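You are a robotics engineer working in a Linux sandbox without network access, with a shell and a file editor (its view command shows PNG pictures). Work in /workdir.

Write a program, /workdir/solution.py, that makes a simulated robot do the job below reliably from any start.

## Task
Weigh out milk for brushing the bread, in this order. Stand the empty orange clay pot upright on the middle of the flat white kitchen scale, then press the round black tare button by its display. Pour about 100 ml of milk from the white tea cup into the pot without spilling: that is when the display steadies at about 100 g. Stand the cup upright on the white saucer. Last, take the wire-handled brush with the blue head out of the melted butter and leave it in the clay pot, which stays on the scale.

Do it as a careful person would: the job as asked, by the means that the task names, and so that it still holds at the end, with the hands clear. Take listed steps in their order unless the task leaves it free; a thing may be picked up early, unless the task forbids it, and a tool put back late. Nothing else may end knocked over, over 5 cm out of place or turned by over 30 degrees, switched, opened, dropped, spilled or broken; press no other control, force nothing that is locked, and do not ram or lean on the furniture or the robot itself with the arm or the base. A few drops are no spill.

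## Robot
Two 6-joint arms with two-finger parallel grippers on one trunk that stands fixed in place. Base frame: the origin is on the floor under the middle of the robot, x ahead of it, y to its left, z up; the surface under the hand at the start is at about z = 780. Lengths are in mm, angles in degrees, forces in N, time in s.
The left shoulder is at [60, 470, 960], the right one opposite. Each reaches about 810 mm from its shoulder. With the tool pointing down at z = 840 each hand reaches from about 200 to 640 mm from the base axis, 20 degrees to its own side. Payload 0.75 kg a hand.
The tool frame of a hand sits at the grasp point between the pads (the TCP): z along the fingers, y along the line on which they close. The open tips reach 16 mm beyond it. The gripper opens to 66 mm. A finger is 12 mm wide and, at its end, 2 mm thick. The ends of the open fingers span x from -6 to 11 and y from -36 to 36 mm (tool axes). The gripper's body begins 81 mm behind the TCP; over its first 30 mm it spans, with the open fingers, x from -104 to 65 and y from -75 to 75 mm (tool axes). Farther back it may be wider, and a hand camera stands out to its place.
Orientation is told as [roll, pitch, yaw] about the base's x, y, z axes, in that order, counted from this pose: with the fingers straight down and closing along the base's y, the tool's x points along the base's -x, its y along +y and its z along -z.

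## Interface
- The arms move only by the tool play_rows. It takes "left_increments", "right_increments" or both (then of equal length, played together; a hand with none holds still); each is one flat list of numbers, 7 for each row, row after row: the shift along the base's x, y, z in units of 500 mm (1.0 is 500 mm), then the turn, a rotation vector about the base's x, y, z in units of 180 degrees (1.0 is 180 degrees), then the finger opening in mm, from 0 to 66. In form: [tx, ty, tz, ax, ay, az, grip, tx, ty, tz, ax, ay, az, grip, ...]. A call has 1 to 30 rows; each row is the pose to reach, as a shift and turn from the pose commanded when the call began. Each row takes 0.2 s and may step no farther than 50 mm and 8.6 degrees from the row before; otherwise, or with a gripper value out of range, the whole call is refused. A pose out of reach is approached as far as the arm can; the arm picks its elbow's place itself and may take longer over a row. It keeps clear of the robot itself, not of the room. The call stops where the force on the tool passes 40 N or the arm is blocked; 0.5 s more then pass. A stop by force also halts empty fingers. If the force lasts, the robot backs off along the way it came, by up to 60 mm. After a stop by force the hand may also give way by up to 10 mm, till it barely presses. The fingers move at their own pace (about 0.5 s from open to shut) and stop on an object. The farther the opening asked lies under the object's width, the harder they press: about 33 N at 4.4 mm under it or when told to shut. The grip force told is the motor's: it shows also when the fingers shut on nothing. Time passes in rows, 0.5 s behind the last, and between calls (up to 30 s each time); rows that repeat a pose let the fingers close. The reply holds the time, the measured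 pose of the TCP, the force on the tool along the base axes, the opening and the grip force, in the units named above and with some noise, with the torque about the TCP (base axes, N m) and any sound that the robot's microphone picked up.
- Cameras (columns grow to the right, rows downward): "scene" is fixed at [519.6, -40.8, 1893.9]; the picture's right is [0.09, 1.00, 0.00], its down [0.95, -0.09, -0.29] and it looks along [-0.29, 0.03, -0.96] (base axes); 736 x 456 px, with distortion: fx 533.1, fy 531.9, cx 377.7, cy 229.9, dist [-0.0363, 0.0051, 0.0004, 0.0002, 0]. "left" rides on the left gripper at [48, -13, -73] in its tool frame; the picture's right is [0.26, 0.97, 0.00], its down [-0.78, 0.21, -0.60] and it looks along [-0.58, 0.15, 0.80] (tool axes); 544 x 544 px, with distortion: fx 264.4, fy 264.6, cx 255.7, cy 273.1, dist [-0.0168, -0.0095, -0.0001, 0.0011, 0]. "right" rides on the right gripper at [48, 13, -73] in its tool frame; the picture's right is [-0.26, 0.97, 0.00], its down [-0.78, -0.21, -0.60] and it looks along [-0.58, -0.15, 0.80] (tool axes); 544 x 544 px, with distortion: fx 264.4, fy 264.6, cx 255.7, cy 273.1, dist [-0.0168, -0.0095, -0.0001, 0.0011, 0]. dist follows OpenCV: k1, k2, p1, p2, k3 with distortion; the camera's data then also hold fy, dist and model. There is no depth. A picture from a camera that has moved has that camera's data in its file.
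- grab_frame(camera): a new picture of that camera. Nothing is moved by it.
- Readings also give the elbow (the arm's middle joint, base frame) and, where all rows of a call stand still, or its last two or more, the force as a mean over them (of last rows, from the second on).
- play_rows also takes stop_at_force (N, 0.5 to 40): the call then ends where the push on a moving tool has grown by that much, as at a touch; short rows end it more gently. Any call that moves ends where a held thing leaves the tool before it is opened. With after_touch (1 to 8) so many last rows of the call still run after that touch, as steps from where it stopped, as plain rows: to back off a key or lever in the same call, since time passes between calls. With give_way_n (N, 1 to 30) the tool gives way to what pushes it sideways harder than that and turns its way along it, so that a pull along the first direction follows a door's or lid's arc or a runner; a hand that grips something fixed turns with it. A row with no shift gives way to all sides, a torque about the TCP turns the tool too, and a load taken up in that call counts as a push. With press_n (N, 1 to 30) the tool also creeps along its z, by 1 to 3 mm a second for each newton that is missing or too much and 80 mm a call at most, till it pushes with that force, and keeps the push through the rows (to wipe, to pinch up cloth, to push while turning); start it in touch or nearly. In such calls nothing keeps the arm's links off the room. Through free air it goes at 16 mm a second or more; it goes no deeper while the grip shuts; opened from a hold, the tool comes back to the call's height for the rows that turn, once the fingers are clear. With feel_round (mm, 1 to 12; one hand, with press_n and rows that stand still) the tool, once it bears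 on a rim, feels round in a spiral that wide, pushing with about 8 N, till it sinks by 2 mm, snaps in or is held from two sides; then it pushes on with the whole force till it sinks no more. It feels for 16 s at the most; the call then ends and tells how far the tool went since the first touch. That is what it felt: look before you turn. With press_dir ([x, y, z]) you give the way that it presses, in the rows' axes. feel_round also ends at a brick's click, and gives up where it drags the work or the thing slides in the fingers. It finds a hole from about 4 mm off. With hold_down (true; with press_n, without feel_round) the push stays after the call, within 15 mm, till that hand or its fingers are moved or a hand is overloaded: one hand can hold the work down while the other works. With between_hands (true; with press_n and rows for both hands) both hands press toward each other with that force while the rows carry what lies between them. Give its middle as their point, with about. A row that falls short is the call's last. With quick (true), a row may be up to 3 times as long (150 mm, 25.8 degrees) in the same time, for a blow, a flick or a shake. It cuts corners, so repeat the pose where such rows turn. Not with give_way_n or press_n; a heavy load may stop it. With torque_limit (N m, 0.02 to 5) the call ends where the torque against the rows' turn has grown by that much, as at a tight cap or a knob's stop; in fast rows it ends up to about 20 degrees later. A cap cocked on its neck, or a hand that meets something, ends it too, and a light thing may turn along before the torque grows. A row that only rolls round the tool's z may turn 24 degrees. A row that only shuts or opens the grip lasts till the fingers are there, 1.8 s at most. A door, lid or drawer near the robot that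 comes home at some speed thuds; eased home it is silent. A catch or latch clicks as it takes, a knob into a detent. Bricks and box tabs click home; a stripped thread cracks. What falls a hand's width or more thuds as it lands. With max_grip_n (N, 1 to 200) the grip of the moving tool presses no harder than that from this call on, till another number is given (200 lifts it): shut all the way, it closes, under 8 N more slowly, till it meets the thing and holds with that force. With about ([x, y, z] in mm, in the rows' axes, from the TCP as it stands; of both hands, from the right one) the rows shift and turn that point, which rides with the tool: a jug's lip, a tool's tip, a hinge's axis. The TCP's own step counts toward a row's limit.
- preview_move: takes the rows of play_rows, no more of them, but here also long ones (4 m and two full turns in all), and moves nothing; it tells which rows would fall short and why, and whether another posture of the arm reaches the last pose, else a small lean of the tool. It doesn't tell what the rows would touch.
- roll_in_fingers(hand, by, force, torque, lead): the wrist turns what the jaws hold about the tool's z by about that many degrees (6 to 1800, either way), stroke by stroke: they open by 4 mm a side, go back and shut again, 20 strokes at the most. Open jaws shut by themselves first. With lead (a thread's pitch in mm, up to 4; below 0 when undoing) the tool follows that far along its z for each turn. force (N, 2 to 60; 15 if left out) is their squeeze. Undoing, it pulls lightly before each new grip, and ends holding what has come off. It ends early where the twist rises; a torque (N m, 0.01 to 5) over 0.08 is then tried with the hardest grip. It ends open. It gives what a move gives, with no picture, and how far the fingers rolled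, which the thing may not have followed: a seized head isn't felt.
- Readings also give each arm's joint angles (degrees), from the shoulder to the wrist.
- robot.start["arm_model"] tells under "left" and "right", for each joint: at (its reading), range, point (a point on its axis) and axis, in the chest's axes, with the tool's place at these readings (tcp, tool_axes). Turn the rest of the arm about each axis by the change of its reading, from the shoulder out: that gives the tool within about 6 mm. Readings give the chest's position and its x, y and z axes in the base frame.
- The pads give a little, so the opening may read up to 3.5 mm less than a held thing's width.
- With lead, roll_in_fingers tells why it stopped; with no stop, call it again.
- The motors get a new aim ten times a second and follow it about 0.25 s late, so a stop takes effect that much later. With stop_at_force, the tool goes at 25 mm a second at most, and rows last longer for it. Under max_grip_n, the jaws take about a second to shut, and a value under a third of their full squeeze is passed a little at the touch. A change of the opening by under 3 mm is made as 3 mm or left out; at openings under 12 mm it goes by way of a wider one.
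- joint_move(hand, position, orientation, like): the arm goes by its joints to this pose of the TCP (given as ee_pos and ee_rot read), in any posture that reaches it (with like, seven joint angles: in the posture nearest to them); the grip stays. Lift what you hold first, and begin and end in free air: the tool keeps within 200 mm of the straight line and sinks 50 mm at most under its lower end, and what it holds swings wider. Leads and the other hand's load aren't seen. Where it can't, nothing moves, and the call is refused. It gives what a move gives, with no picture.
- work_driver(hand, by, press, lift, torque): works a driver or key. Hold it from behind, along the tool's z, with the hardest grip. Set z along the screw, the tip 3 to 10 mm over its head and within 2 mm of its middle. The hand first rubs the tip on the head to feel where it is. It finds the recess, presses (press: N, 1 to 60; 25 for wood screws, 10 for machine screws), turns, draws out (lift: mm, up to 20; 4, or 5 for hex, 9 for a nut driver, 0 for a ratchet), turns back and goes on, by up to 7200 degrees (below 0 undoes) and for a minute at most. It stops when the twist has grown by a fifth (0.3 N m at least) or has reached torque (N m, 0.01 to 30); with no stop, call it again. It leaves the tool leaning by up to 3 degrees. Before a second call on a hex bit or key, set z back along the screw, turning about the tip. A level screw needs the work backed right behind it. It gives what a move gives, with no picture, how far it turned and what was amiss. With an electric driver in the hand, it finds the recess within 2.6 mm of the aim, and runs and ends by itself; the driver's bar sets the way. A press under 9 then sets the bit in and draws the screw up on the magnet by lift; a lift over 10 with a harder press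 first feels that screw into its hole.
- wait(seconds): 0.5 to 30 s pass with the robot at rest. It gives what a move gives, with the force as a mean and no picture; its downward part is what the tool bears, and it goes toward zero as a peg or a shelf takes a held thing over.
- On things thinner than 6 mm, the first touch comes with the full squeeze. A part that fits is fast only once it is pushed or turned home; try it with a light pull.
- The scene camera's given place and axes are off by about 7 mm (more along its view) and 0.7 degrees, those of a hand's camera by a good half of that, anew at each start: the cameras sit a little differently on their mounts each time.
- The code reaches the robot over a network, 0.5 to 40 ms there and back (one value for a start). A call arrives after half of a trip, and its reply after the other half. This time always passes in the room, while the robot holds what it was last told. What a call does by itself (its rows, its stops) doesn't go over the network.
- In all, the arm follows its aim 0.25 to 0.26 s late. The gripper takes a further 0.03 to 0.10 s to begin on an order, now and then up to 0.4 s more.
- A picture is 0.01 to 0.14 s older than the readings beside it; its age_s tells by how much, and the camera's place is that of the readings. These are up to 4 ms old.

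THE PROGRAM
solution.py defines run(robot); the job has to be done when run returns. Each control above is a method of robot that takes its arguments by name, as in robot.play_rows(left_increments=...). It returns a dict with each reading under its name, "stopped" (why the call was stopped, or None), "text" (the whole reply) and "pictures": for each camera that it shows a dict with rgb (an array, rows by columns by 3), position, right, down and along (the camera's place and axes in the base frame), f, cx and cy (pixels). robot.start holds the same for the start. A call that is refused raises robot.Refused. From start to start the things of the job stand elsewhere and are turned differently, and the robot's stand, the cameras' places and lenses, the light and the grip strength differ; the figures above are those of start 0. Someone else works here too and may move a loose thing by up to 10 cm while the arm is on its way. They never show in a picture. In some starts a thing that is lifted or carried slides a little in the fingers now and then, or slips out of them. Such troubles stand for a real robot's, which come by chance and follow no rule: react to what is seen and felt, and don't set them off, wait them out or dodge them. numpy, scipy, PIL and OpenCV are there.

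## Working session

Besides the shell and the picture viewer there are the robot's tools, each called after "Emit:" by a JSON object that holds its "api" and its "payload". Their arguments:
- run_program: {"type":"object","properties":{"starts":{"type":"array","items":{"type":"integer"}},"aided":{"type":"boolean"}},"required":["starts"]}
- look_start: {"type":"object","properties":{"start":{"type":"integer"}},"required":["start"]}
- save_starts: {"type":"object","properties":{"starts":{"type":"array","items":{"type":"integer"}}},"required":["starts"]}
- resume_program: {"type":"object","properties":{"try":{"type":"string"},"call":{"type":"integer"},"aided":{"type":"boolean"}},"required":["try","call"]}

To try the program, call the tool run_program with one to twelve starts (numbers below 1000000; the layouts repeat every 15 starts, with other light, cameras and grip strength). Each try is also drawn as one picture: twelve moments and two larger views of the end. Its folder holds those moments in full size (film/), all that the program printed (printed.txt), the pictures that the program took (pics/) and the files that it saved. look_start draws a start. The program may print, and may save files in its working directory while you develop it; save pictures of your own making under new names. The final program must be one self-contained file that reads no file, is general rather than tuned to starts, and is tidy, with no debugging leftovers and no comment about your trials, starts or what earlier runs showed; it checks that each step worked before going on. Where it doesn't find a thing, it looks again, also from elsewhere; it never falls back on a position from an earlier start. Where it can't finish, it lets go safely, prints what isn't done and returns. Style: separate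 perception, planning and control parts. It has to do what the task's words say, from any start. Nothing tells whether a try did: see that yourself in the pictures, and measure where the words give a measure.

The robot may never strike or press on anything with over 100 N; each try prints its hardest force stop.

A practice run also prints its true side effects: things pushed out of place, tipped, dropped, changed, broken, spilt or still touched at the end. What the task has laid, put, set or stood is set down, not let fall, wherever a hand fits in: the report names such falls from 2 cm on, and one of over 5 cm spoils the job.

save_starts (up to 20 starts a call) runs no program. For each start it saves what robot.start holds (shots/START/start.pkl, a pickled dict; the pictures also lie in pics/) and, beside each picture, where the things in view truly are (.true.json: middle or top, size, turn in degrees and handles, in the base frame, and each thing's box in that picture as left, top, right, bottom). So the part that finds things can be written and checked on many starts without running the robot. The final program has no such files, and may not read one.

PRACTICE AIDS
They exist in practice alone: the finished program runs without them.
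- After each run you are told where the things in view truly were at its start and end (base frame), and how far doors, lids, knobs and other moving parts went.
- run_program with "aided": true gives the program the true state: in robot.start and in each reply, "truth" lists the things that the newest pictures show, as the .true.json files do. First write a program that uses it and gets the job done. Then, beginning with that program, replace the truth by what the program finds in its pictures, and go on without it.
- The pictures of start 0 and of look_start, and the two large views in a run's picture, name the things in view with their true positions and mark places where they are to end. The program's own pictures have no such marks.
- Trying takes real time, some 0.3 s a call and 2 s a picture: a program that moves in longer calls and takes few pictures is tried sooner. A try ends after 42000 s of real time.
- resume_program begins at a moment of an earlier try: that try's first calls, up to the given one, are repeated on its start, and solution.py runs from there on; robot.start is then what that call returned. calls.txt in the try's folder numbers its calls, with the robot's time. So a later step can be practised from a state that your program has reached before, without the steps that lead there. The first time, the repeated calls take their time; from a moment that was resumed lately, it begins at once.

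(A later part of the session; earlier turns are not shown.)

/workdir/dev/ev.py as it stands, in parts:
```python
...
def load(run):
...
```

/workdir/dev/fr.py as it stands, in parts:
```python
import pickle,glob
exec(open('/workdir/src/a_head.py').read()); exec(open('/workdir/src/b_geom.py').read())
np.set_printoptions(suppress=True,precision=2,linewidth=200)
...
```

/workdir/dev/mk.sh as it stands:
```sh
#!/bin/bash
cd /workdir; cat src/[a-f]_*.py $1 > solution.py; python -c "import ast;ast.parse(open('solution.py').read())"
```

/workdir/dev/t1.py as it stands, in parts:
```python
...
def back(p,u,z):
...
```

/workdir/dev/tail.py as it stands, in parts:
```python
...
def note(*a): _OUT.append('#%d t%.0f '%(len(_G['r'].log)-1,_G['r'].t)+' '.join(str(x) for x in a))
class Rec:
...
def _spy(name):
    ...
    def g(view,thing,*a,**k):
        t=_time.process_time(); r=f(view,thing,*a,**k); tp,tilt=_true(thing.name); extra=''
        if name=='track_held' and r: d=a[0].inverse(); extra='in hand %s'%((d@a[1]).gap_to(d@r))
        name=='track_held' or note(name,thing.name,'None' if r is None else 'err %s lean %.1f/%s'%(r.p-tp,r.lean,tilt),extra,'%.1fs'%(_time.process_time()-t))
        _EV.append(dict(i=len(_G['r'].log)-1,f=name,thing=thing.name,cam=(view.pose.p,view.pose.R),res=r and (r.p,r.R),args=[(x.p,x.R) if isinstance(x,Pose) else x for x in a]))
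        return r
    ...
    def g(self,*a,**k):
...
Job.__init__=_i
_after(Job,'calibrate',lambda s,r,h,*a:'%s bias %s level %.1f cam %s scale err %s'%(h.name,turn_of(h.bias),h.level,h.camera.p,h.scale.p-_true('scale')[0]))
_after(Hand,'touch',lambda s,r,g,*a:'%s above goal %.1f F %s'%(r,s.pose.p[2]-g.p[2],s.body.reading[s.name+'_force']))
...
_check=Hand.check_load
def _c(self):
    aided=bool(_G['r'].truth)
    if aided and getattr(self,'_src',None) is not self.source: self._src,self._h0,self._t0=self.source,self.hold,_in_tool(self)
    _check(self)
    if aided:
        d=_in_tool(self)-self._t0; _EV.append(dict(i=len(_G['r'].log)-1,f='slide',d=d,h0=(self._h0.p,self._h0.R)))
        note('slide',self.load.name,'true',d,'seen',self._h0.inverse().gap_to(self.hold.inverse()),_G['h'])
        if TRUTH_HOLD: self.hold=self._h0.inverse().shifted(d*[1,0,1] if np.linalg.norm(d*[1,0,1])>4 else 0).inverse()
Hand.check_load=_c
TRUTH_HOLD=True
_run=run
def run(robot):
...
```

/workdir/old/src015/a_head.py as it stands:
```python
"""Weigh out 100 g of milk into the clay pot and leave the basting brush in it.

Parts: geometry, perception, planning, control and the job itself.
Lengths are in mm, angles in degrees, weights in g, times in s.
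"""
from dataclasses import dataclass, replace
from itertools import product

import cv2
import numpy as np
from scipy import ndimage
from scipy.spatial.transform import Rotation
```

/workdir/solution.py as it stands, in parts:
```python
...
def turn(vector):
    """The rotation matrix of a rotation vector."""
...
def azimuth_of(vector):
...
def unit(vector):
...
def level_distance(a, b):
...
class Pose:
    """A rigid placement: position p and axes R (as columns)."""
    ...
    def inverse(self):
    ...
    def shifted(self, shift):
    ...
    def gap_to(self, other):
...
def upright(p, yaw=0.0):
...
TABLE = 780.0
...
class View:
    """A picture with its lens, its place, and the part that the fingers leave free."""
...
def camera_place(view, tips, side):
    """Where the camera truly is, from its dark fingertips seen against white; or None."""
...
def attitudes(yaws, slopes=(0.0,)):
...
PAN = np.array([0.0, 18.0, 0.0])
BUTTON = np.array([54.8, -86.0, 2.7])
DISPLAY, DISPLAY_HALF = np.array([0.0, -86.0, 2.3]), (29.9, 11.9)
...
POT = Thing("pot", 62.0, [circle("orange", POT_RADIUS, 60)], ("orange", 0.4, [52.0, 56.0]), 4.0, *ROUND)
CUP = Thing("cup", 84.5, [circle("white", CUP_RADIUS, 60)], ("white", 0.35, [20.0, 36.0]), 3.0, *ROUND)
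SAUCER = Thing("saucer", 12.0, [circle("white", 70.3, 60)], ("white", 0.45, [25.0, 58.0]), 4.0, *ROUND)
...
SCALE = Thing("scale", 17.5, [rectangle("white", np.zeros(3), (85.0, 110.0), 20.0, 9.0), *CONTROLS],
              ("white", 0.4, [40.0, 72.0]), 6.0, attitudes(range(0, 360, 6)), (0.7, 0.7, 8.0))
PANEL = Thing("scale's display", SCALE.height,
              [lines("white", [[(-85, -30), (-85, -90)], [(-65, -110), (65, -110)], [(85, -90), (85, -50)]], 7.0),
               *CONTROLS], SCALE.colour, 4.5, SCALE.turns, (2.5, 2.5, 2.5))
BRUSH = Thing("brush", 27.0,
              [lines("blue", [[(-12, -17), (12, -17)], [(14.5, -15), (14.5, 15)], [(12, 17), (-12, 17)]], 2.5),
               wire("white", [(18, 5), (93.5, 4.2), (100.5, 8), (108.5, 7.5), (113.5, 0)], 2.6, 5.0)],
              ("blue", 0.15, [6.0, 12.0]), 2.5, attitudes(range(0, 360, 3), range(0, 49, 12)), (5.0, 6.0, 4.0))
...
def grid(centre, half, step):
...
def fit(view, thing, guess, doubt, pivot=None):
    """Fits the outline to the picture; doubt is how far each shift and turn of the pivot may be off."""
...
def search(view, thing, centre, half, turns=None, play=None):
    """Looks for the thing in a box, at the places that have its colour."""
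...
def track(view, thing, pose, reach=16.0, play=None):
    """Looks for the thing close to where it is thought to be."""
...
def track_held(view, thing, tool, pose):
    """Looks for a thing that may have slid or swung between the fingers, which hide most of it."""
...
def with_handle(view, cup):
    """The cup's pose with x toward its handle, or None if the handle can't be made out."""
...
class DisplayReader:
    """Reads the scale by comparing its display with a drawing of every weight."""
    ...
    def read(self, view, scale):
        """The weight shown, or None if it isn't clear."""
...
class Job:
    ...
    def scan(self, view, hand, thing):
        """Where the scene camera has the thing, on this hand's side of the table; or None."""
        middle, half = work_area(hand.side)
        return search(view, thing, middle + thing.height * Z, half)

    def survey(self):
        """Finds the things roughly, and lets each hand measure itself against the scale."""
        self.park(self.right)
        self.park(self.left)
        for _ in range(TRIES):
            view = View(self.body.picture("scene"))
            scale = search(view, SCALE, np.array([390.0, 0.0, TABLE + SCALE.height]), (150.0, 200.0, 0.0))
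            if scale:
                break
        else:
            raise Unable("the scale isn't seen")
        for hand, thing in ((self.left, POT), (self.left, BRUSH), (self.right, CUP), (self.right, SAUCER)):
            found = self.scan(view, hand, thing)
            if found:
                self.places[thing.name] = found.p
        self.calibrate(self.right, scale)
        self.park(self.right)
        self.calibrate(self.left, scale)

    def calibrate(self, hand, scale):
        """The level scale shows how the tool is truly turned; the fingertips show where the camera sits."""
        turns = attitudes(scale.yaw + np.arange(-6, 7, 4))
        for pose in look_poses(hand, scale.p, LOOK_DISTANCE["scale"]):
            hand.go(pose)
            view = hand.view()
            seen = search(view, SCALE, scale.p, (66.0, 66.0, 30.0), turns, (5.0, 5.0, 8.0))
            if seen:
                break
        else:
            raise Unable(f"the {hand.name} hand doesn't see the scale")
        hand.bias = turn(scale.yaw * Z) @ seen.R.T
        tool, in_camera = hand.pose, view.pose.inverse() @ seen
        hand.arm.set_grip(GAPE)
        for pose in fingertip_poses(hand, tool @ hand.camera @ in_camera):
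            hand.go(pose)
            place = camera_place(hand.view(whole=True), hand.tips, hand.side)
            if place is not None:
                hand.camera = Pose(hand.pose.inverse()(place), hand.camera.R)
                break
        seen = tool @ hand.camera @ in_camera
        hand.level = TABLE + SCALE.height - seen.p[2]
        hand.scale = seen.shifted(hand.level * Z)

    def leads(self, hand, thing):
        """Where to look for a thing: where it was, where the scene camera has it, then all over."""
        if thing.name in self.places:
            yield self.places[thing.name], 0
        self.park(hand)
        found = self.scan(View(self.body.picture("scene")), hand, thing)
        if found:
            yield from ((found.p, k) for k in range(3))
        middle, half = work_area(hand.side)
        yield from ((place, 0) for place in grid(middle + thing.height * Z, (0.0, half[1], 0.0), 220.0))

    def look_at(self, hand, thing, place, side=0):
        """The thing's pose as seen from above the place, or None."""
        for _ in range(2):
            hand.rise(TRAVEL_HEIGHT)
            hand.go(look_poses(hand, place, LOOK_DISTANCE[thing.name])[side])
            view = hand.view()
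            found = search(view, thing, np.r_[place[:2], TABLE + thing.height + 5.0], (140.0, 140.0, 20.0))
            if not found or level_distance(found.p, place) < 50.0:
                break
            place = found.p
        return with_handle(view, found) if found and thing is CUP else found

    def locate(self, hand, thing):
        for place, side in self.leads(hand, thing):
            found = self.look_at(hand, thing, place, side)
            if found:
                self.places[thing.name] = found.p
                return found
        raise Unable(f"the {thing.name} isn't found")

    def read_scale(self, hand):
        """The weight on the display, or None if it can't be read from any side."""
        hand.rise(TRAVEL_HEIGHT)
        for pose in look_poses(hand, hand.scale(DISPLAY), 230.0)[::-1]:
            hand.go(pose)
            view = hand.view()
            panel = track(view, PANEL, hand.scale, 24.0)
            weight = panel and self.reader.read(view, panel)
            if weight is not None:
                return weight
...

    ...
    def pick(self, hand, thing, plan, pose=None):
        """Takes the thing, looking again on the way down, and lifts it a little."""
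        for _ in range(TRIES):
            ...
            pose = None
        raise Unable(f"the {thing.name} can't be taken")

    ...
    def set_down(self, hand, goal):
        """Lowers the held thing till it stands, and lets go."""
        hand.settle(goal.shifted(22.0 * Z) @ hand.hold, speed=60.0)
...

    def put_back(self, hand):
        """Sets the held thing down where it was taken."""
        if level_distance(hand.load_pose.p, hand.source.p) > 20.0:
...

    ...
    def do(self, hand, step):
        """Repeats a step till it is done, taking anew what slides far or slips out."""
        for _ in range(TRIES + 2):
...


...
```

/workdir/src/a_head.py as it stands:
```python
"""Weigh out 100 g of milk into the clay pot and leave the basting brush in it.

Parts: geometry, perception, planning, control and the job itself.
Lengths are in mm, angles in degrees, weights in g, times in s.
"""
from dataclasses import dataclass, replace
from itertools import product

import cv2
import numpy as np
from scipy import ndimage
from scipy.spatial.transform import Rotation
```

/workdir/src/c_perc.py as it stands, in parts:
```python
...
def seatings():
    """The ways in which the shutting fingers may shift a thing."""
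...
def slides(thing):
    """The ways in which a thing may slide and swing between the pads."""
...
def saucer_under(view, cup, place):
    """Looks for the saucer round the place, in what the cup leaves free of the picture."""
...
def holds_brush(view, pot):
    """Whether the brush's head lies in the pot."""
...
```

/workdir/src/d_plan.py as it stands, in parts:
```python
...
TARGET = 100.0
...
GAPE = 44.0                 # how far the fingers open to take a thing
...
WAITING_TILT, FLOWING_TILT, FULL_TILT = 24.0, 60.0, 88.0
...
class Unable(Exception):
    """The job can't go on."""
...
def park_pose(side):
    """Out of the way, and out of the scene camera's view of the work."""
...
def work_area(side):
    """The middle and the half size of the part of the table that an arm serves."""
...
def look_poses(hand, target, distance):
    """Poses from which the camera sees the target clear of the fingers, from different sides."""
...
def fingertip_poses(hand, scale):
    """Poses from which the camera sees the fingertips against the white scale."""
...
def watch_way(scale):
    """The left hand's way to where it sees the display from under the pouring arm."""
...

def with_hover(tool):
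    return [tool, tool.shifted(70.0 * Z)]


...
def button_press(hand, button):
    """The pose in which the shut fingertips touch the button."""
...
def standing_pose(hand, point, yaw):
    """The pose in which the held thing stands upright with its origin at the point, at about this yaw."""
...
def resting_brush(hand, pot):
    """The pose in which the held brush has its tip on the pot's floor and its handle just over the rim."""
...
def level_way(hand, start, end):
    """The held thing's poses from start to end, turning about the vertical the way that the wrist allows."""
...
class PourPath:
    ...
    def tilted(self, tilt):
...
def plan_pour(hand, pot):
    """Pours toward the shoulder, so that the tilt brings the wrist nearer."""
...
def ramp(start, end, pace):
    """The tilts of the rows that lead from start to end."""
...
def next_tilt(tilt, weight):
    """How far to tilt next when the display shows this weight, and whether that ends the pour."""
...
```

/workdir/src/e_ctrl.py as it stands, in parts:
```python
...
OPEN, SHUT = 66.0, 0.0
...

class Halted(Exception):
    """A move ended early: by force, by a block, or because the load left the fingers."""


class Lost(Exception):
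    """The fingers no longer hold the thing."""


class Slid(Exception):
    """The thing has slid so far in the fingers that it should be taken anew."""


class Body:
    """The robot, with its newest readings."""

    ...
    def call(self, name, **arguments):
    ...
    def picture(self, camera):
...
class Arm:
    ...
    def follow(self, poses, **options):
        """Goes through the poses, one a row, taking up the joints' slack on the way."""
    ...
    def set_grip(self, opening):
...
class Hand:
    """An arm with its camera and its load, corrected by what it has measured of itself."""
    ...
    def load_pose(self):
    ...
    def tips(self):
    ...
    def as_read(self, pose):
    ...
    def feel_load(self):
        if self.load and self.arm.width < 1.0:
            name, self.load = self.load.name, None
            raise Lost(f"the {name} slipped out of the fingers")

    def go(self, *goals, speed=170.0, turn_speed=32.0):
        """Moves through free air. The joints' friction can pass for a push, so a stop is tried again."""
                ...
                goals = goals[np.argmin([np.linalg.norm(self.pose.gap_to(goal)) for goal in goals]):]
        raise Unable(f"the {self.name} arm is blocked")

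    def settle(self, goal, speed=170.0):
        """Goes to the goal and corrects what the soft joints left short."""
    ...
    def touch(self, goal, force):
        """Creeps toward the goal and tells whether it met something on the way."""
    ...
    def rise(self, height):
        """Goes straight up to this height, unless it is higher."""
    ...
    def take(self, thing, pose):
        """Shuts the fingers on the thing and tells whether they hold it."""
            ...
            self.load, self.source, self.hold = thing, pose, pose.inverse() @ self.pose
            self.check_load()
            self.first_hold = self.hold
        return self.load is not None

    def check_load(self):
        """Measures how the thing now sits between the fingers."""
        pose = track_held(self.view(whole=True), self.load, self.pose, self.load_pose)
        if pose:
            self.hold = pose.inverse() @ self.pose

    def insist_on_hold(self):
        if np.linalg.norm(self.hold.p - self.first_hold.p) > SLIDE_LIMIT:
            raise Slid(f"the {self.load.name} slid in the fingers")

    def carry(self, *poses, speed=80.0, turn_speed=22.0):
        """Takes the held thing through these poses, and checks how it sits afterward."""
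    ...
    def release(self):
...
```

```bash
cd /workdir && python - <<'E'
def sub(path, a, b):
    s=open(path).read(); assert s.count(a)==1,(path,a,s.count(a)); open(path,'w').write(s.replace(a,b))
C='src/e_ctrl.py'
sub(C,'''            self.check_load()
            self.first_hold = self.hold
        return self.load is not None

    def check_load(self):
        """Measures how the thing now sits between the fingers."""
        pose = track_held(self.view(whole=True), self.load, self.pose, self.load_pose)
        if pose:
            self.hold = pose.inverse() @ self.pose
''','''            self.check_load(seatings(), 0.0)
            self.first_hold = self.hold
        return self.load is not None

    def check_load(self, moves=None, least=4.0):
        """Measures how the thing now sits between the fingers; a change under `least` is taken for noise."""
        pose = track_held(self.view(whole=True), self.load, self.pose, self.load_pose, moves or slides(self.load))
        if pose and np.linalg.norm(self.load_pose.gap_to(pose)) > least:
            self.hold = pose.inverse() @ self.pose
''')
E
cat > src/f_job.py <<'E'


# =============================================================================
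# The job
# =============================================================================

TRIES = 5
TRAVEL_HEIGHT = TABLE + 170.0
LOOK_DISTANCE = {"scale": 310.0, "pot": 270.0, "cup": 250.0, "saucer": 290.0, "brush": 250.0}


class Job:
    def __init__(self, robot):
        self.body = Body(robot)
        self.left, self.right = Hand(self.body, "left"), Hand(self.body, "right")
        self.reader = DisplayReader()
        self.places = {}        # where each thing was last seen
        self.panel = None       # the scale's pose as the left hand sees it during the pour

    # --- Looking ------------------------------------------------------------------

    def park(self, hand):
        if level_distance(hand.pose.p, park_pose(hand.side).p) > 30.0:
            hand.rise(TRAVEL_HEIGHT)
            hand.go(park_pose(hand.side))

    def scan(self, view, hand, thing):
        """Where the scene camera has the thing, on this hand's side of the table; or None."""
        middle, half = work_area(hand.side)
        return search(view, thing, middle + thing.height * Z, half)

    def survey(self):
        """Finds the things roughly, and lets each hand measure itself against the scale."""
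        self.park(self.right)
        self.park(self.left)
        view = View(self.body.picture("scene"))
        scale = search(view, SCALE, np.array([390.0, 0.0, TABLE + SCALE.height]), (150.0, 200.0, 0.0))
        if not scale:
            return False
        for hand, thing in ((self.left, POT), (self.left, BRUSH), (self.right, CUP), (self.right, SAUCER)):
            found = self.scan(view, hand, thing)
            if found:
                self.places[thing.name] = found.p
        if not self.calibrate(self.right, scale):
            return False
        self.park(self.right)
        return self.calibrate(self.left, scale)

    def calibrate(self, hand, scale):
        """The level scale shows how the tool is truly turned; the fingertips show where the camera sits."""
        turns = attitudes(scale.yaw + np.arange(-6, 7, 4))
        for pose in look_poses(hand, scale.p, LOOK_DISTANCE["scale"]):
            hand.go(pose)
            view = hand.view()
            seen = search(view, SCALE, scale.p, (66.0, 66.0, 30.0), turns, (5.0, 5.0, 8.0))
            if seen:
                break
        else:
            return False
        hand.bias = turn(scale.yaw * Z) @ seen.R.T @ hand.bias
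        tool, in_camera = hand.pose, view.pose.inverse() @ seen
        hand.arm.set_grip(GAPE)
        for pose in fingertip_poses(hand, tool @ hand.camera @ in_camera):
            hand.go(pose)
            place = camera_place(hand.view(whole=True), hand.tips, hand.side)
            if place is not None:
                hand.camera = Pose(hand.pose.inverse()(place), hand.camera.R)
                break
        seen = tool @ hand.camera @ in_camera
        lift = TABLE + SCALE.height - seen.p[2]
        hand.level, hand.scale = hand.level + lift, seen.shifted(lift * Z)
        return True

    def leads(self, hand, thing):
        """Where to look for a thing: where it was, where the scene camera has it, then all over."""
        if thing.name in self.places:
            yield self.places[thing.name], 0
        self.park(hand)
        found = self.scan(View(self.body.picture("scene")), hand, thing)
        if found:
            yield from ((found.p, k) for k in range(3))
        middle, half = work_area(hand.side)
        yield from ((place, 0) for place in grid(middle + thing.height * Z, (0.0, half[1], 0.0), 220.0))

    def look_at(self, hand, thing, place, side):
        """The thing's pose as seen from above the place, or None."""
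        for _ in range(2):
            hand.rise(TRAVEL_HEIGHT)
            hand.go(look_poses(hand, place, LOOK_DISTANCE[thing.name])[side])
            view = hand.view()
            found = search(view, thing, np.r_[place[:2], TABLE + thing.height + 5.0], (140.0, 140.0, 20.0))
            if not found or level_distance(found.p, place) < 50.0:
                break
            place = found.p
        return with_handle(view, found) if found and thing is CUP else found

    def locate(self, hand, thing):
        for place, side in self.leads(hand, thing):
            found = self.look_at(hand, thing, place, side)
            if found:
                self.places[thing.name] = found.p
                return found
        raise Unable(f"the {thing.name} isn't found")

    def views_of_scale(self):
        """The right hand's pictures of the scale from one side after another, each with the scale's pose."""
        hand = self.right
        hand.rise(TRAVEL_HEIGHT)
        for pose in look_poses(hand, hand.scale(DISPLAY / 2), 270.0)[::-1]:
            hand.go(pose)
            view = hand.view()
            scale = track(view, PANEL, hand.scale, 24.0) or track(view, PANEL, hand.scale, 120.0)
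            if scale:
                if level_distance(scale.p, hand.scale.p) > 20.0:
                    shift = (scale.p - hand.scale.p) * (1, 1, 0)
                    self.left.scale, hand.scale = self.left.scale.shifted(shift), hand.scale.shifted(shift)
                yield view, scale

    def centred_pot(self, leeway):
        """The pot's pose if it stands so near the middle of the scale, else None."""
        for view, scale in self.views_of_scale():
            pot = track(view, POT, pot_place(scale), leeway)
            if pot and level_distance(pot.p, scale(PAN)) < leeway:
                return upright(np.r_[pot.p[:2], pot_place(self.right.scale).p[2]])
        return None

    def read_scale(self):
        """The weight on the display, or None if it can't be read from any side."""
        weights = (self.reader.read(view, scale) for view, scale in self.views_of_scale())
        return next((weight for weight in weights if weight is not None), None)

    # --- Handling -------------------------------------------------------------------

    def pick(self, hand, thing, plan):
        """Takes the thing, looking again on the way down, and lifts it a little."""
        for _ in range(TRIES):
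            pose, hold = plan(hand, self.locate(hand, thing))
            hand.arm.set_grip(GAPE)
            for height in (75.0, 40.0):
                hand.go((pose @ hold).shifted(height * Z))
                pose = track(hand.view(), thing, pose)
                if not pose:
                    break
            else:
                hand.settle(pose @ hold, speed=50.0)
                if hand.tips[:, 2].min() < TABLE + 8.0:
                    hand.touch(hand.pose.shifted(-14.0 * Z), 5.0)
                if hand.take(thing, pose):
                    return hand.carry(hand.load_pose.shifted(22.0 * Z), speed=40.0)
                hand.release()
        raise Unable(f"the {thing.name} can't be taken")

    def lift(self, hand, height):
        """Takes the held thing straight up till its origin is at this height, unless it is higher."""
        for _ in range(TRIES):
            gap = height - hand.load_pose.p[2]
            if gap > 7.0:
                hand.carry(hand.load_pose.shifted(min(gap, 90.0) * Z), speed=60.0)

    def transfer(self, hand, goal):
        """Carries the held thing to the goal in short legs, going up first if the goal is higher."""
        self.lift(hand, goal.p[2])
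        way = level_way(hand, hand.load_pose, goal)
        for first in range(0, len(way), 4):
            hand.carry(*way[first:first + 4])

    def set_down(self, hand, goal):
        """Lowers the held thing till it stands, and lets go."""
        hand.settle(goal.shifted(22.0 * Z) @ hand.hold, speed=60.0)
        hand.carry(goal.shifted(14.0 * Z), speed=30.0)
        hand.touch(goal.shifted(-15.0 * Z) @ hand.hold, 6.0)
        self.places[hand.load.name] = hand.load_pose.p
        hand.release()

    def put_back(self, hand):
        """Sets the held thing down where it was taken."""
        if level_distance(hand.load_pose.p, hand.source.p) > 20.0:
            self.transfer(hand, hand.source.shifted(max(hand.load_pose.p[2] - hand.source.p[2], 40.0) * Z))
        self.set_down(hand, hand.source)

    def pot_on_scale(self):
        """The pot's pose as the right hand sees it. A pot that has left the scale's middle is put back first."""
        for _ in range(TRIES):
            pot = self.centred_pot(24.0)
            if pot:
                return pot
            self.do(self.stand_pot_on_scale)
        raise Unable("the pot doesn't stay on the scale")

    def approach_saucer(self, place):
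        """Brings the cup nearly over the saucer, looking as it goes. Gives the cup's goal, or None."""
        hand = self.right
        yaw = azimuth_of(place - hand.load_pose.p) - 90.0
        for short, above in ((90.0, max(hand.load_pose.p[2] - cup_place(place)[2], 60.0)), (40.0, 50.0)):
            goal = standing_pose(hand, cup_place(place), yaw)
            self.transfer(hand, goal.shifted(above * Z + short * unit((hand.load_pose.p - place) * (1, 1, 0))))
            saucer = saucer_under(hand.view(), hand.load_pose, place)
            if not saucer:
                return None
            place = self.places["saucer"] = saucer.p
        return standing_pose(hand, cup_place(place), yaw)

    # --- Pouring --------------------------------------------------------------------

    def start_watch(self):
        """Whether the left hand, from its place by the display, sees the scale with the pot on it."""
        view = self.left.view()
        self.panel = track(view, PANEL, self.left.scale, 40.0)
        return bool(self.panel and track(view, POT, pot_place(self.panel), 24.0))

    def watch_weight(self):
        """The weight that the left hand sees, or None."""
        for _ in range(3):
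            view = self.left.view()
            self.panel = fit(view, PANEL, self.panel, (3.0, 3.0, 3.0, 1.0, 1.0, 1.0)).pose
            weight = self.reader.read(view, self.panel)
            if weight is not None:
                return weight
        return None

    def steady_weight(self):
        weight = self.watch_weight()
        for _ in range(TRIES):
            self.body.call("wait", seconds=1.0)
            before, weight = weight, self.watch_weight()
            if None not in (before, weight) and abs(weight - before) <= 1:
                return weight
        return None

    def pour_briskly(self, path, tilt):
        """Tilts this far, on while the display is short of the target, then back. Gives the farthest tilt."""
        hand, last = self.right, False

        def play(*runs):
            hand.arm.follow([hand.as_read(path.tilted(t) @ hand.hold) for t in np.concatenate(runs)])

        play(ramp(WAITING_TILT, tilt - 16.0, 3.0), ramp(tilt - 16.0, tilt, 2.0))
        while not last:
            weight = self.watch_weight()
            before, (tilt, last) = tilt, next_tilt(tilt, TARGET if weight is None else weight)
            play(ramp(before, tilt, 2.0), *([[tilt] * 2, ramp(tilt, WAITING_TILT, 4.0)] if last else []))
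        return tilt

    def weigh_out(self, path):
        """Pours till the display steadies near the target. Gives the weight, or None if it isn't seen."""
        weight, tilt = self.steady_weight(), FLOWING_TILT
        for _ in range(3):
            if weight is None or not -5 < weight < TARGET - 8.0:
                break
            self.right.check_load()
            self.right.insist_on_hold()
            tilt = self.pour_briskly(path, tilt)
            weight = self.steady_weight()
        return weight

    # --- The steps: each call makes one attempt and tells whether the step is done ----

    def stand_pot_on_scale(self):
        hand, middle = self.left, pot_place(self.left.scale).p
        self.park(self.right)
        self.pick(hand, POT, pot_grasp)
        self.lift(hand, middle[2] + 26.0)
        hand.insist_on_hold()
        goal = standing_pose(hand, middle, hand.load_pose.yaw)
        self.transfer(hand, goal.shifted(26.0 * Z))
        self.set_down(hand, goal)
        self.park(hand)
        return self.centred_pot(14.0) is not None

    def tare(self):
        hand = self.right
        self.pot_on_scale()
        hand.go(button_press(hand, hand.scale(BUTTON)).shifted([-25.0, 0.0, 100.0]))
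        scale = track(hand.view(), PANEL, hand.scale, 24.0)
        if not scale:
            return False
        press = button_press(hand, scale(BUTTON))
        hand.arm.set_grip(SHUT)
        hand.settle(press.shifted(18.0 * Z), speed=80.0)
        hand.go(press.shifted(8.0 * Z), speed=30.0)
        hand.touch(press.shifted(-12.0 * Z), 10.0)
        hand.rise(TRAVEL_HEIGHT)
        hand.arm.set_grip(GAPE)
        return self.read_scale() in (-1, 0, 1)

    def pour_milk(self):
        hand, pot = self.right, self.pot_on_scale()
        self.pick(hand, CUP, cup_grasp)
        hand.insist_on_hold()
        path, watch = plan_pour(hand, pot), watch_way(self.left.scale)
        self.lift(hand, path.beside.p[2])
        hand.insist_on_hold()
        self.transfer(hand, path.beside)
        hand.insist_on_hold()
        hand.carry(path.waiting, speed=50.0, turn_speed=12.0)
        hand.settle(path.waiting @ hand.hold, speed=50.0)
        try:
            self.left.go(*watch)
            weight = self.weigh_out(path) if self.start_watch() else None
        finally:
            self.left.go(*watch[-2::-1], park_pose(self.left.side))
            hand.feel_load()
            if hand.load:
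                hand.check_load()
                hand.carry(path.beside, speed=50.0, turn_speed=15.0)
        if weight is None or weight < TARGET - 20.0:
            self.put_back(hand)
            return False
        if weight > TARGET + 25.0:
            raise Unable(f"too much milk ran out, {weight} g")
        print(f"The display steadied at {weight} g.")
        return True

    def stand_cup_on_saucer(self):
        hand = self.right
        goal = hand.load and "saucer" in self.places and self.approach_saucer(self.places["saucer"])
        if not goal:
            if hand.load:
                self.put_back(hand)
            saucer = self.locate(hand, SAUCER)
            self.pick(hand, CUP, cup_grasp)
            goal = standing_pose(hand, cup_place(saucer.p), hand.load_pose.yaw)
        self.transfer(hand, goal.shifted(40.0 * Z))
        self.set_down(hand, goal)
        cup = self.locate(hand, CUP)
        saucer = saucer_under(hand.view(), cup, cup.p)
        return saucer is not None and level_distance(cup.p, saucer.p) < 15.0

    def leave_brush_in_pot(self):
        hand = self.left
        self.park(self.right)
        pot = self.locate(hand, POT)
        if level_distance(pot.p, hand.scale(PAN)) > 24.0:
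            self.park(hand)
            self.pot_on_scale()
            return False
        if holds_brush(hand.view(), pot):
            return True
        self.pick(hand, BRUSH, brush_grasp)
        goal = resting_brush(hand, pot)
        self.transfer(hand, goal.shifted(75.0 * Z))
        if not track(hand.view(), POT, pot):
            self.put_back(hand)
            return False
        hand.settle(goal.shifted(15.0 * Z) @ hand.hold, speed=50.0)
        hand.carry(goal, speed=30.0)
        self.places["brush"] = hand.load_pose.p
        hand.release()
        return False

    # --- Seeing it through ----------------------------------------------------------

    def do(self, step):
        """Repeats a step till it is done, taking anew what slides far or slips out."""
        for _ in range(TRIES + 1):
            try:
                try:
                    if step():
                        return
                except Slid as trouble:
                    print(f"The {trouble}; it is taken anew.")
                    self.put_back(trouble.hand)
            except Lost as trouble:
                print(f"The {trouble}; it is taken anew.")
                trouble.hand.release()
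        raise Unable("it didn't work out in several attempts")

    def withdraw(self):
        """Sets down whatever is still held and takes both hands away."""
        for hand in (self.left, self.right):
            for action in (self.put_back, self.park) if hand.load else (self.park,):
                try:
                    action(hand)
                except (Unable, Halted, Lost, self.body.robot.Refused) as trouble:
                    print(f"The {hand.name} hand can't withdraw as planned: {trouble}.")


def run(robot):
    job = Job(robot)
    steps = {"finding the scale": job.survey,
             "standing the pot on the scale": job.stand_pot_on_scale,
             "pressing the tare button": job.tare,
             "pouring the milk": job.pour_milk,
             "standing the cup on the saucer": job.stand_cup_on_saucer,
             "leaving the brush in the pot": job.leave_brush_in_pot}
    try:
        for name in list(steps):
            job.do(steps[name])
            del steps[name]
    except (Unable, Halted, robot.Refused) as trouble:
        print(f"Stopped: {trouble}. Not done: {', '.join(steps)}.")
    job.withdraw()
E
python - <<'E'
def sub(path, a, b):
    s=open(path).read(); assert s.count(a)==1,(path,a,s.count(a)); open(path,'w').write(s.replace(a,b))
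C='/workdir/src/e_ctrl.py'
sub(C,'''class Lost(Exception):
    """The fingers no longer hold the thing."""


class Slid(Exception):
''','''class GripTrouble(Exception):
    def __init__(self, hand, what):
        super().__init__(f"the {hand.load.name} {what}")
        self.hand = hand


class Lost(GripTrouble):
    """The fingers no longer hold the thing."""


class Slid(GripTrouble):
''')
sub(C,'''            name, self.load = self.load.name, None
            raise Lost(f"the {name} slipped out of the fingers")
''','''            trouble, self.load = Lost(self, "slipped out of the fingers"), None
            raise trouble
''')
sub(C,'''raise Slid(f"the {self.load.name} slid in the fingers")''','''raise Slid(self, "slid in the fingers")''')
J='/workdir/src/f_job.py'
s=open(J).read().replace('print(f"The {trouble}; it is taken anew.")','print(f"Trying again: {trouble}.")'); open(J,'w').write(s)
D='/workdir/src/d_plan.py'
sub(D,'''def with_hover(tool):''','''def pot_place(scale):
    """The pot's pose on the middle of the scale."""
    return upright(scale(PAN) + POT.height * Z)


def cup_place(saucer):
    """Where the cup's origin is when it stands on a saucer at this place."""
    return np.r_[saucer[:2], TABLE + 4.0 + CUP.height]


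def with_hover(tool):''')
T='/workdir/dev/tail.py'
sub(T,'''def _c(self):''','''def _c(self,*a):''')
sub(T,'''    _check(self)
''','''    _check(self,*a)
''')
sub(T,'''        if TRUTH_HOLD: self.hold=self._h0.inverse().shifted(d*[1,0,1] if np.linalg.norm(d*[1,0,1])>4 else 0).inverse()
''','''    else: note('hold',self.load.name,self.first_hold and self.first_hold.inverse().gap_to(self.hold.inverse()),'w',self.arm.width)
''')
sub(T,'TRUTH_HOLD=True\n','')
sub(T,'''args=[(x.p,x.R) if isinstance(x,Pose) else x for x in a]''','''args=[(x.p,x.R) if isinstance(x,Pose) else x for x in a if not isinstance(x,list)]''')
sub(T,'''lambda s,r,h,*a:'%s bias''','''lambda s,r,h,*a:r and '%s bias''')
E
dev/mk.sh dev/tail.py; python -m pyflakes solution.py 2>/dev/null | head
```

```text
(no output)
```

```bash
cd /workdir && python - <<'E'
def sub(path, a, b):
    s=open(path).read(); assert s.count(a)==1,(path,a,s.count(a)); open(path,'w').write(s.replace(a,b))
C='/workdir/src/e_ctrl.py'
s=open(C).read(); i=s.index('class Halted'); j=s.index('class Body')
s=s[:i]+'''class Mishap(Exception):
    """Something went wrong that a new attempt may put right."""


class Halted(Mishap):
    """A move ended early: by force, by a block, or because the load left the fingers."""


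'''+s[j:]; open(C,'w').write(s)
sub(C,'''            trouble, self.load = Lost(self, "slipped out of the fingers"), None
            raise trouble
''','''            name, self.load = self.load.name, None
            raise Mishap(f"the {name} slipped out of the fingers")
''')
sub(C,'''raise Slid(self, "slid in the fingers")''','''raise Mishap(f"the {self.load.name} slid far in the fingers")''')
sub(C,'''raise Unable(f"the {self.name} arm is blocked")''','''raise Mishap(f"the {self.name} arm is blocked")''')
J='/workdir/src/f_job.py'
sub(J,'hand.scale(DISPLAY / 2), 270.0)','hand.scale(DISPLAY / 2), 240.0)')
s=open(J).read(); i=s.index('    def stand_cup_on_saucer'); j=s.index('    def leave_brush_in_pot')
s=s[:i]+'''    def stand_cup_on_saucer(self):
        hand = self.right
        if hand.load:
            goal = self.approach_saucer()
            if not goal:
                raise Mishap("the saucer isn't seen past the cup")
        else:
            cup = self.locate(hand, CUP)
            saucer = saucer_under(hand.view(), cup, cup.p) or self.locate(hand, SAUCER)
            if level_distance(cup.p, saucer.p) < 15.0:
                return True
            self.pick(hand, CUP, cup_grasp)
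            goal = standing_pose(hand, cup_place(saucer.p), hand.load_pose.yaw)
        self.transfer(hand, goal.shifted(40.0 * Z))
        self.set_down(hand, goal)
        return False

'''+s[j:]
i=s.index('    def do(self, step)')
s=s[:i]+'''    def do(self, step):
        """Repeats a step till it is done; after a mishap it begins again with empty hands."""
        for _ in range(TRIES + 1):
            try:
                if step():
                    return
            except Mishap as mishap:
                print(f"Trying again: {mishap}.")
                self.withdraw()
        raise Unable("it didn't work out in several attempts")

    def withdraw(self):
        """Sets down whatever is still held, where it was taken or else where it is, and parks the hands."""
        for hand in (self.left, self.right):
            with suppress(Mishap):
                if hand.load:
                    self.put_back(hand)
            with suppress(Mishap):
                if hand.load:
                    hand.touch(hand.pose.shifted((hand.source.p[2] - hand.load_pose.p[2] - 15.0) * Z), 6.0)
            with suppress(Mishap):
                if hand.arm.grip == SHUT:
                    hand.release()
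                self.park(hand)


def run(robot):
    job = Job(robot)
    steps = {"finding the scale": job.survey,
             "standing the pot on the scale": job.stand_pot_on_scale,
             "pressing the tare button": job.tare,
             "pouring the milk": job.pour_milk,
             "standing the cup on the saucer": job.stand_cup_on_saucer,
             "leaving the brush in the pot": job.leave_brush_in_pot}
    try:
        for name in list(steps):
            job.do(steps[name])
            del steps[name]
    except (Unable, robot.Refused) as trouble:
        print(f"Stopped: {trouble}. Not done: {', '.join(steps)}.")
    with suppress(robot.Refused):
        job.withdraw()
'''
open(J,'w').write(s)
sub(J,'''    def approach_saucer(self, place):
        """Brings the cup nearly over the saucer, looking as it goes. Gives the cup's goal, or None."""
        hand = self.right
''','''    def approach_saucer(self):
        """Brings the cup nearly over the saucer, looking as it goes. Gives the cup's goal, or None."""
        hand, place = self.right, self.places.get("saucer")
        if place is None:
            return None
''')
sub(J,'''        if weight is None or weight < TARGET - 20.0:
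            self.put_back(hand)
            return False
''','''        if weight is None:
            raise Mishap("the display or the pot isn't seen")
        if weight < TARGET - 20.0:
            raise Mishap(f"the display shows only {weight} g")
''')
sub(J,'''            self.put_back(hand)
            return False
        hand.settle(goal.shifted(15.0''','''            raise Mishap("the pot isn't seen under the brush")
        hand.settle(goal.shifted(15.0''')
sub('/workdir/src/a_head.py','from dataclasses','from contextlib import suppress\nfrom dataclasses')
E
dev/mk.sh dev/tail.py; python -m pyflakes solution.py 2>&1 | head -3
```

```text
python3.13: No module named pyflakes
```

Emit:
{"api": "run_program", "payload": {"starts": [5,1], "aided": true}}

```text
start 5: the program ran to its end; ended at 275 s after 172 calls; force stops 0; side effects: none; picture: runs/016_start5/film.png
truly, at the start (base frame, mm): clay pot middle [301.0, 193.0, 812.0], turned -90.0 degrees; kitchen scale pan top [360.0, 18.0, 798.0], turned 0.0 degrees; kitchen scale tare button middle [415.0, -86.0, 799.0], slid to -0.0 (shut 0.0, open 2.0); tea cup middle [394.0, -197.0, 823.0], turned -5.0 degrees; saucer top [264.0, -372.0, 784.0], turned 8.0 degrees; basting brush middle [509.0, 250.0, 831.0], turned 44.0 degrees; kitchen scale middle [360.0, 0.0, 789.0], turned 0.0 degrees; melted butter bowl middle [480.0, 220.0, 802.0], turned -90.0 degrees; bell pepper strip middle [504.0, 58.0, 811.0], turned 83.0 degrees; bell pepper strip middle [512.0, 75.0, 808.0], turned 56.0 degrees; bell pepper strip middle [518.0, 57.0, 805.0], turned 66.0 degrees; bell pepper strip middle [532.0, 62.0, 809.0], turned -106.0 degrees; bell pepper strip middle [513.0, 36.0, 805.0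], turned -47.0 degrees; bell pepper strip middle [539.0, 75.0, 804.0], turned -176.0 degrees; bell pepper strip middle [521.0, 46.0, 800.0], turned 109.0 degrees; parsley sprig middle [555.0, -57.0, 796.0], turned -53.0 degrees
truly, at the end (base frame, mm): clay pot middle [360.0, 9.0, 830.0], turned -91.0 degrees; kitchen scale pan top [360.0, 18.0, 798.0], turned 0.0 degrees; kitchen scale tare button middle [415.0, -86.0, 799.0], slid to -0.0 (shut 0.0, open 2.0); tea cup middle [284.0, -367.0, 827.0], turned 9.0 degrees; saucer top [264.0, -372.0, 784.0], turned 8.0 degrees; basting brush middle [379.0, 39.0, 850.0], turned 65.0 degrees; saucer middle [264.0, -372.0, 788.0], turned 8.0 degrees
truly, parts that move: kitchen scale tare button slides from 0 (shut) to 2 (open) mm: -0 at the start, -0 to 2 on the way, -0 at the end
The display steadied at 98 g.
Stopped: the pot isn't found. Not done: leaving the brush in the pot.

start 1: the program ran to its end; ended at 276 s after 170 calls; force stops 0; side effects: none; picture: runs/016_start1/film.png
truly, at the start (base frame, mm): clay pot middle [261.0, 225.0, 812.0], turned -33.0 degrees; kitchen scale pan top [360.0, 18.0, 798.0], turned 0.0 degrees; kitchen scale tare button middle [415.0, -86.0, 799.0], slid to -0.0 (shut 0.0, open 2.0); tea cup middle [385.0, -204.0, 823.0], turned -106.0 degrees; saucer top [268.0, -375.0, 784.0], turned 179.0 degrees; basting brush middle [509.0, 250.0, 831.0], turned 44.0 degrees; kitchen scale middle [360.0, 0.0, 789.0], turned 0.0 degrees; melted butter bowl middle [480.0, 220.0, 802.0], turned -90.0 degrees; bell pepper strip middle [504.0, 58.0, 811.0], turned 83.0 degrees; bell pepper strip middle [513.0, 36.0, 805.0], turned -47.0 degrees; bell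 pepper strip middle [512.0, 75.0, 808.0], turned 56.0 degrees; bell pepper strip middle [518.0, 57.0, 805.0], turned 66.0 degrees; bell pepper strip middle [521.0, 46.0, 800.0], turned 109.0 degrees; bell pepper strip middle [532.0, 62.0, 809.0], turned -106.0 degrees; bell pepper strip middle [536.0, 42.0, 801.0], turned 20.0 degrees; bell pepper strip middle [537.0, 51.0, 804.0], turned -173.0 degrees
truly, at the end (base frame, mm): clay pot middle [362.0, 12.0, 830.0], turned -34.0 degrees; kitchen scale pan top [360.0, 18.0, 798.0], turned 0.0 degrees; kitchen scale tare button middle [415.0, -86.0, 799.0], slid to -0.0 (shut 0.0, open 2.0); tea cup middle [279.0, -383.0, 827.0], turned -16.0 degrees; saucer top [268.0, -375.0, 784.0], turned 179.0 degrees; basting brush middle [381.0, 42.0, 850.0], turned 65.0 degrees; saucer middle [268.0, -375.0, 788.0], turned 179.0 degrees
truly, parts that move: kitchen scale tare button slides from 0 (shut) to 2 (open) mm: -0 at the start, -0 to 0.3 on the way, -0 at the end
The display steadied at 96 g.
```

```bash
cd /workdir; cut -c1-190 runs/016_start5/dev.txt | sed -n '14,200p'
```

```text
#19 t41 set_grip left 44.0 -> 44.2
#21 t45 track pot err [2.1 1.7 -0.3] lean 0.5/0  0.0s
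#23 t46 track pot err [2.3 1.2 -0.6] lean 0.6/0  0.1s
#25 t51 set_grip left 0.0 -> 5.1
#26 t51 slide pot true [0.0 0.0 0.0] seen [0.4 2.7 -0.6 0.9 -0.9 0.1] w 5.1 err [3.3 0.2 -2.6] lean 0.6/3 z 844
#28 t53 slide pot true [-0.3 -0.2 0.1] seen [0.4 2.7 -0.6 0.9 -0.9 0.1] w 5.1 err [1.7 1.6 -1.9] lean 1.8/1 z 855
#30 t55 slide pot true [-0.0 0.1 0.2] seen [0.4 2.7 -0.6 0.9 -0.9 0.1] w 5.1 err [2.1 1.4 -1.8] lean 1.9/1 z 888
#30 t55 choose the pot's place margin 26 cost 0.0
#32 t58 slide pot true [0.1 0.3 -0.5] seen [0.4 2.7 -0.6 0.9 -0.9 0.1] w 5.1 err [1.9 2.0 -2.5] lean 1.0/3 z 891
#34 t60 slide pot true [-0.0 0.1 -1.4] seen [0.4 2.7 -0.6 0.9 -0.9 0.1] w 5.1 err [2.1 2.3 -3.4] lean 0.2/3 z 884
#37 t64 slide pot true [-0.6 -0.5 -1.6] seen [0.4 2.7 -0.6 0.9 -0.9 0.1] w 5.1 err [1.1 2.7 -3.7] lean 0.3/3 z 878
#38 t66 TEXT stopped in row 7 (left hand): the force on the tool changed by as much as was asked; the commanded pose now lies on the row's line, as far along as th
#38 t66 touch True above goal 21.8 F [1.4, -3.4, -3.0]
#39 t68 set_grip left 44.0 -> 44.2
#44 t80 track scale's display err [1.3 -1.5 -1.4] lean 0.7/0  0.1s
#44 t80 track pot err [2.2 -1.0 -2.2] lean 0.4/0  0.1s
#46 t82 track scale's display err [1.0 -1.3 -1.6] lean 1.1/0  0.1s
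#46 t82 track pot err [2.1 -0.8 -1.6] lean 0.4/0  0.1s
#46 t82 choose the tare button margin 19 cost 0.0
#48 t84 track scale's display err [3.6 -0.5 0.0] lean 0.3/0  0.1s
#48 t84 choose the tare button margin 19 cost 0.0
#49 t86 set_grip right 0.0 -> 0.0
#55 t97 TEXT heard: click
#55 t97 TEXT stopped in row 10 (right hand): the force on the tool changed by as much as was asked; the commanded pose now lies on the row's line, as far along as 
#55 t97 touch True above goal 13.1 F [4.2, 5.3, 1.9]
#57 t102 set_grip right 44.0 -> 44.2
#60 t105 track scale's display err [1.0 -1.4 -2.4] lean 0.6/0  0.1s
#60 t105 read 0  cup tilt 0 read tilt None
#62 t107 track scale's display err [0.8 -1.5 -0.1] lean 0.1/0  0.1s
#62 t107 track pot err [1.9 -1.0 -1.7] lean 0.3/0  0.1s
#64 t109 search cup err [3.4 1.1 0.7] lean 0.3/0  0.2s
#64 t109 choose the cup margin 36 cost 0.0
#65 t111 set_grip right 44.0 -> 44.2
#67 t114 track cup err [2.2 -2.1 1.2] lean 0.5/0  0.1s
#69 t116 track cup err [2.4 -3.1 1.8] lean 0.5/0  0.1s
#71 t120 set_grip right 0.0 -> 4.8
#72 t120 slide cup true [0.0 0.0 0.0] seen [0.4 -1.5 -1.2 -0.8 1.3 -0.2] w 4.8 err [2.3 -2.4 1.8] lean 0.5/0 z 864
#74 t122 slide cup true [-0.1 -0.3 2.7] seen [0.4 -1.5 -1.2 -0.8 1.3 -0.2] w 4.5 err [2.2 -2.1 6.1] lean 2.2/5 z 868
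#74 t122 choose the pot margin 13 cost 1.5
#76 t125 slide cup true [-1.6 -1.5 2.5] seen [0.4 -1.5 -1.2 -0.8 1.3 -0.2] w 4.5 err [1.4 -0.5 5.6] lean 2.2/5 z 960
#78 t129 slide cup true [-1.7 -3.3 3.3] seen [0.4 -1.5 -1.2 -0.8 1.3 -0.2] w 4.5 err [0.8 0.6 6.1] lean 2.2/3 z 966
#80 t132 slide cup true [-0.7 -4.0 3.4] seen [0.4 -1.5 -1.2 -0.8 1.3 -0.2] w 4.5 err [-0.7 1.1 5.9] lean 1.3/4 z 962
#82 t135 slide cup true [-1.1 -3.1 3.3] seen [0.4 -1.5 -1.2 -0.8 1.3 -0.2] w 4.5 err [-0.7 0.4 5.7] lean 0.4/4 z 962
#84 t139 slide cup true [0.8 -0.3 5.2] seen [0.4 -1.5 -1.2 -0.8 1.3 -0.2] w 4.5 err [-2.7 -16.8 -1.9] lean 23.3/26 z 966
#90 t151 track scale's display err [-0.3 -0.5 2.2] lean 1.0/0  0.1s
#90 t151 track pot err [2.1 -1.1 1.9] lean 0.4/0  0.1s
#91 t151 read 0  cup tilt 27 read tilt 23.9
#93 t152 read 0  cup tilt 27 read tilt 23.9
#94 t152 slide cup true [0.5 -1.2 5.8] seen [-2.7 -0.7 4.6 0.2 -0.6 -1.1] w 4.5 err [-3.5 -17.7 -2.0] lean 23.9/27 z 974
#96 t156 read 38  cup tilt 62 read tilt 60.8
#98 t158 read 80  cup tilt 71 read tilt 69.3
#100 t162 read 98  cup tilt 23 read tilt 23.1
#102 t164 read 98  cup tilt 23 read tilt 23.1
#104 t170 slide cup true [1.2 -1.1 5.1] seen [0.3 0.1 1.6 2.7 -0.1 -0.9] w 4.2 err [-0.7 -9.5 -4.3] lean 23.4/24 z 966
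#106 t174 slide cup true [-0.4 -3.8 3.6] seen [0.3 0.1 1.6 2.7 -0.1 -0.9] w 4.5 err [0.0 2.5 3.6] lean 0.3/1 z 966
#106 t174 choose the cup's place margin 13 cost 0.0
#108 t177 slide cup true [-0.1 -2.5 4.0] seen [0.3 0.1 1.6 2.7 -0.1 -0.9] w 3.8 err [0.8 2.8 4.1] lean 1.6/2 z 974
#110 t181 slide cup true [-0.7 -2.2 3.4] seen [0.3 0.1 1.6 2.7 -0.1 -0.9] w 3.8 err [0.9 0.5 3.1] lean 1.2/2 z 974
#111 t181 search saucer err [2.4 1.4 1.6] lean 0.9/0  0.1s
#111 t181 choose the cup's place margin 16 cost 0.0
#113 t184 slide cup true [0.2 -1.9 3.9] seen [0.3 0.1 1.6 2.7 -0.1 -0.9] w 3.8 err [2.0 -0.4 3.8] lean 0.6/1 z 916
#114 t184 search saucer err [2.8 0.1 2.7] lean 0.7/0  0.1s
#114 t184 choose the cup's place margin 16 cost 0.0
#116 t186 slide cup true [0.1 -2.9 4.8] seen [0.3 0.1 1.6 2.7 -0.1 -0.9] w 3.8 err [2.8 0.3 5.0] lean 0.3/1 z 902
#119 t190 slide cup true [0.9 -2.6 4.5] seen [0.3 0.1 1.6 2.7 -0.1 -0.9] w 3.8 err [3.4 0.0 4.8] lean 0.3/2 z 878
#120 t192 TEXT stopped in row 8 (right hand): the force on the tool changed by as much as was asked; the commanded pose now lies on the row's line, as far along as t
#120 t192 touch True above goal 18.2 F [-2.4, -2.6, -3.0]
#121 t194 set_grip right 44.0 -> 43.8
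#125 t200 search cup err [4.7 2.8 0.3] lean 0.2/0  0.2s
#126 t200 search saucer err [5.7 2.1 -0.2] lean 0.4/0  0.1s
#129 t208 search pot err [2.7 -3.7 -2.6] lean 0.6/0  0.1s
#130 t208 search brush None  0.0s
#132 t210 search brush err [3.4 1.7 2.6] lean 36.2/36  3.8s
#132 t210 choose the brush margin 23 cost 0.0
#133 t216 set_grip left 44.0 -> 44.2
#135 t219 track brush err [1.7 5.8 0.7] lean 35.7/36  0.1s
#137 t221 track brush err [2.1 5.6 1.6] lean 34.9/36  0.1s
#139 t225 set_grip left 0.0 -> 7.4
#140 t225 slide brush true [0.0 0.0 0.0] seen [0.3 -0.8 -3.8 -0.2 1.2 -1.3] w 7.4 err [1.3 5.4 1.6] lean 34.9/36 z 807
#142 t227 slide brush true [0.3 0.5 0.1] seen [0.3 -0.8 -3.8 -0.2 1.2 -1.3] w 7.7 err [2.8 4.5 5.1] lean 33.6/35 z 820
#142 t227 choose the pot margin 14 cost 0.4
#144 t230 slide brush true [0.6 -0.4 0.6] seen [0.3 -0.8 -3.8 -0.2 1.2 -1.3] w 7.7 err [2.3 5.4 5.8] lean 33.4/35 z 894
#146 t233 slide brush true [0.5 0.7 -0.2] seen [0.3 -0.8 -3.8 -0.2 1.2 -1.3] w 7.7 err [2.6 4.5 5.0] lean 35.2/37 z 901
#148 t236 slide brush true [0.2 0.5 -0.5] seen [0.3 -0.8 -3.8 -0.2 1.2 -1.3] w 7.7 err [1.4 4.9 4.6] lean 36.5/38 z 907
#150 t238 slide brush true [-0.4 0.9 -1.0] seen [0.3 -0.8 -3.8 -0.2 1.2 -1.3] w 7.7 err [1.1 4.1 4.3] lean 36.1/38 z 899
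#151 t238 track pot err [0.2 2.2 -0.9] lean 0.5/0  0.1s
#157 t247 slide brush true [0.4 0.7 -2.0] seen [0.3 -0.8 -3.8 -0.2 1.2 -1.3] w 7.4 err [1.2 4.9 3.4] lean 35.9/38 z 830
#158 t249 set_grip left 44.0 -> 44.5
#161 t256 search pot None  0.1s
#163 t261 search pot None  0.0s
#165 t265 search pot err [2.8 -3.1 -1.6] lean 0.2/0  0.1s
#167 t267 search pot None  0.1s
#169 t270 search pot None  0.1s
#171 t273 search pot None  0.1s
```

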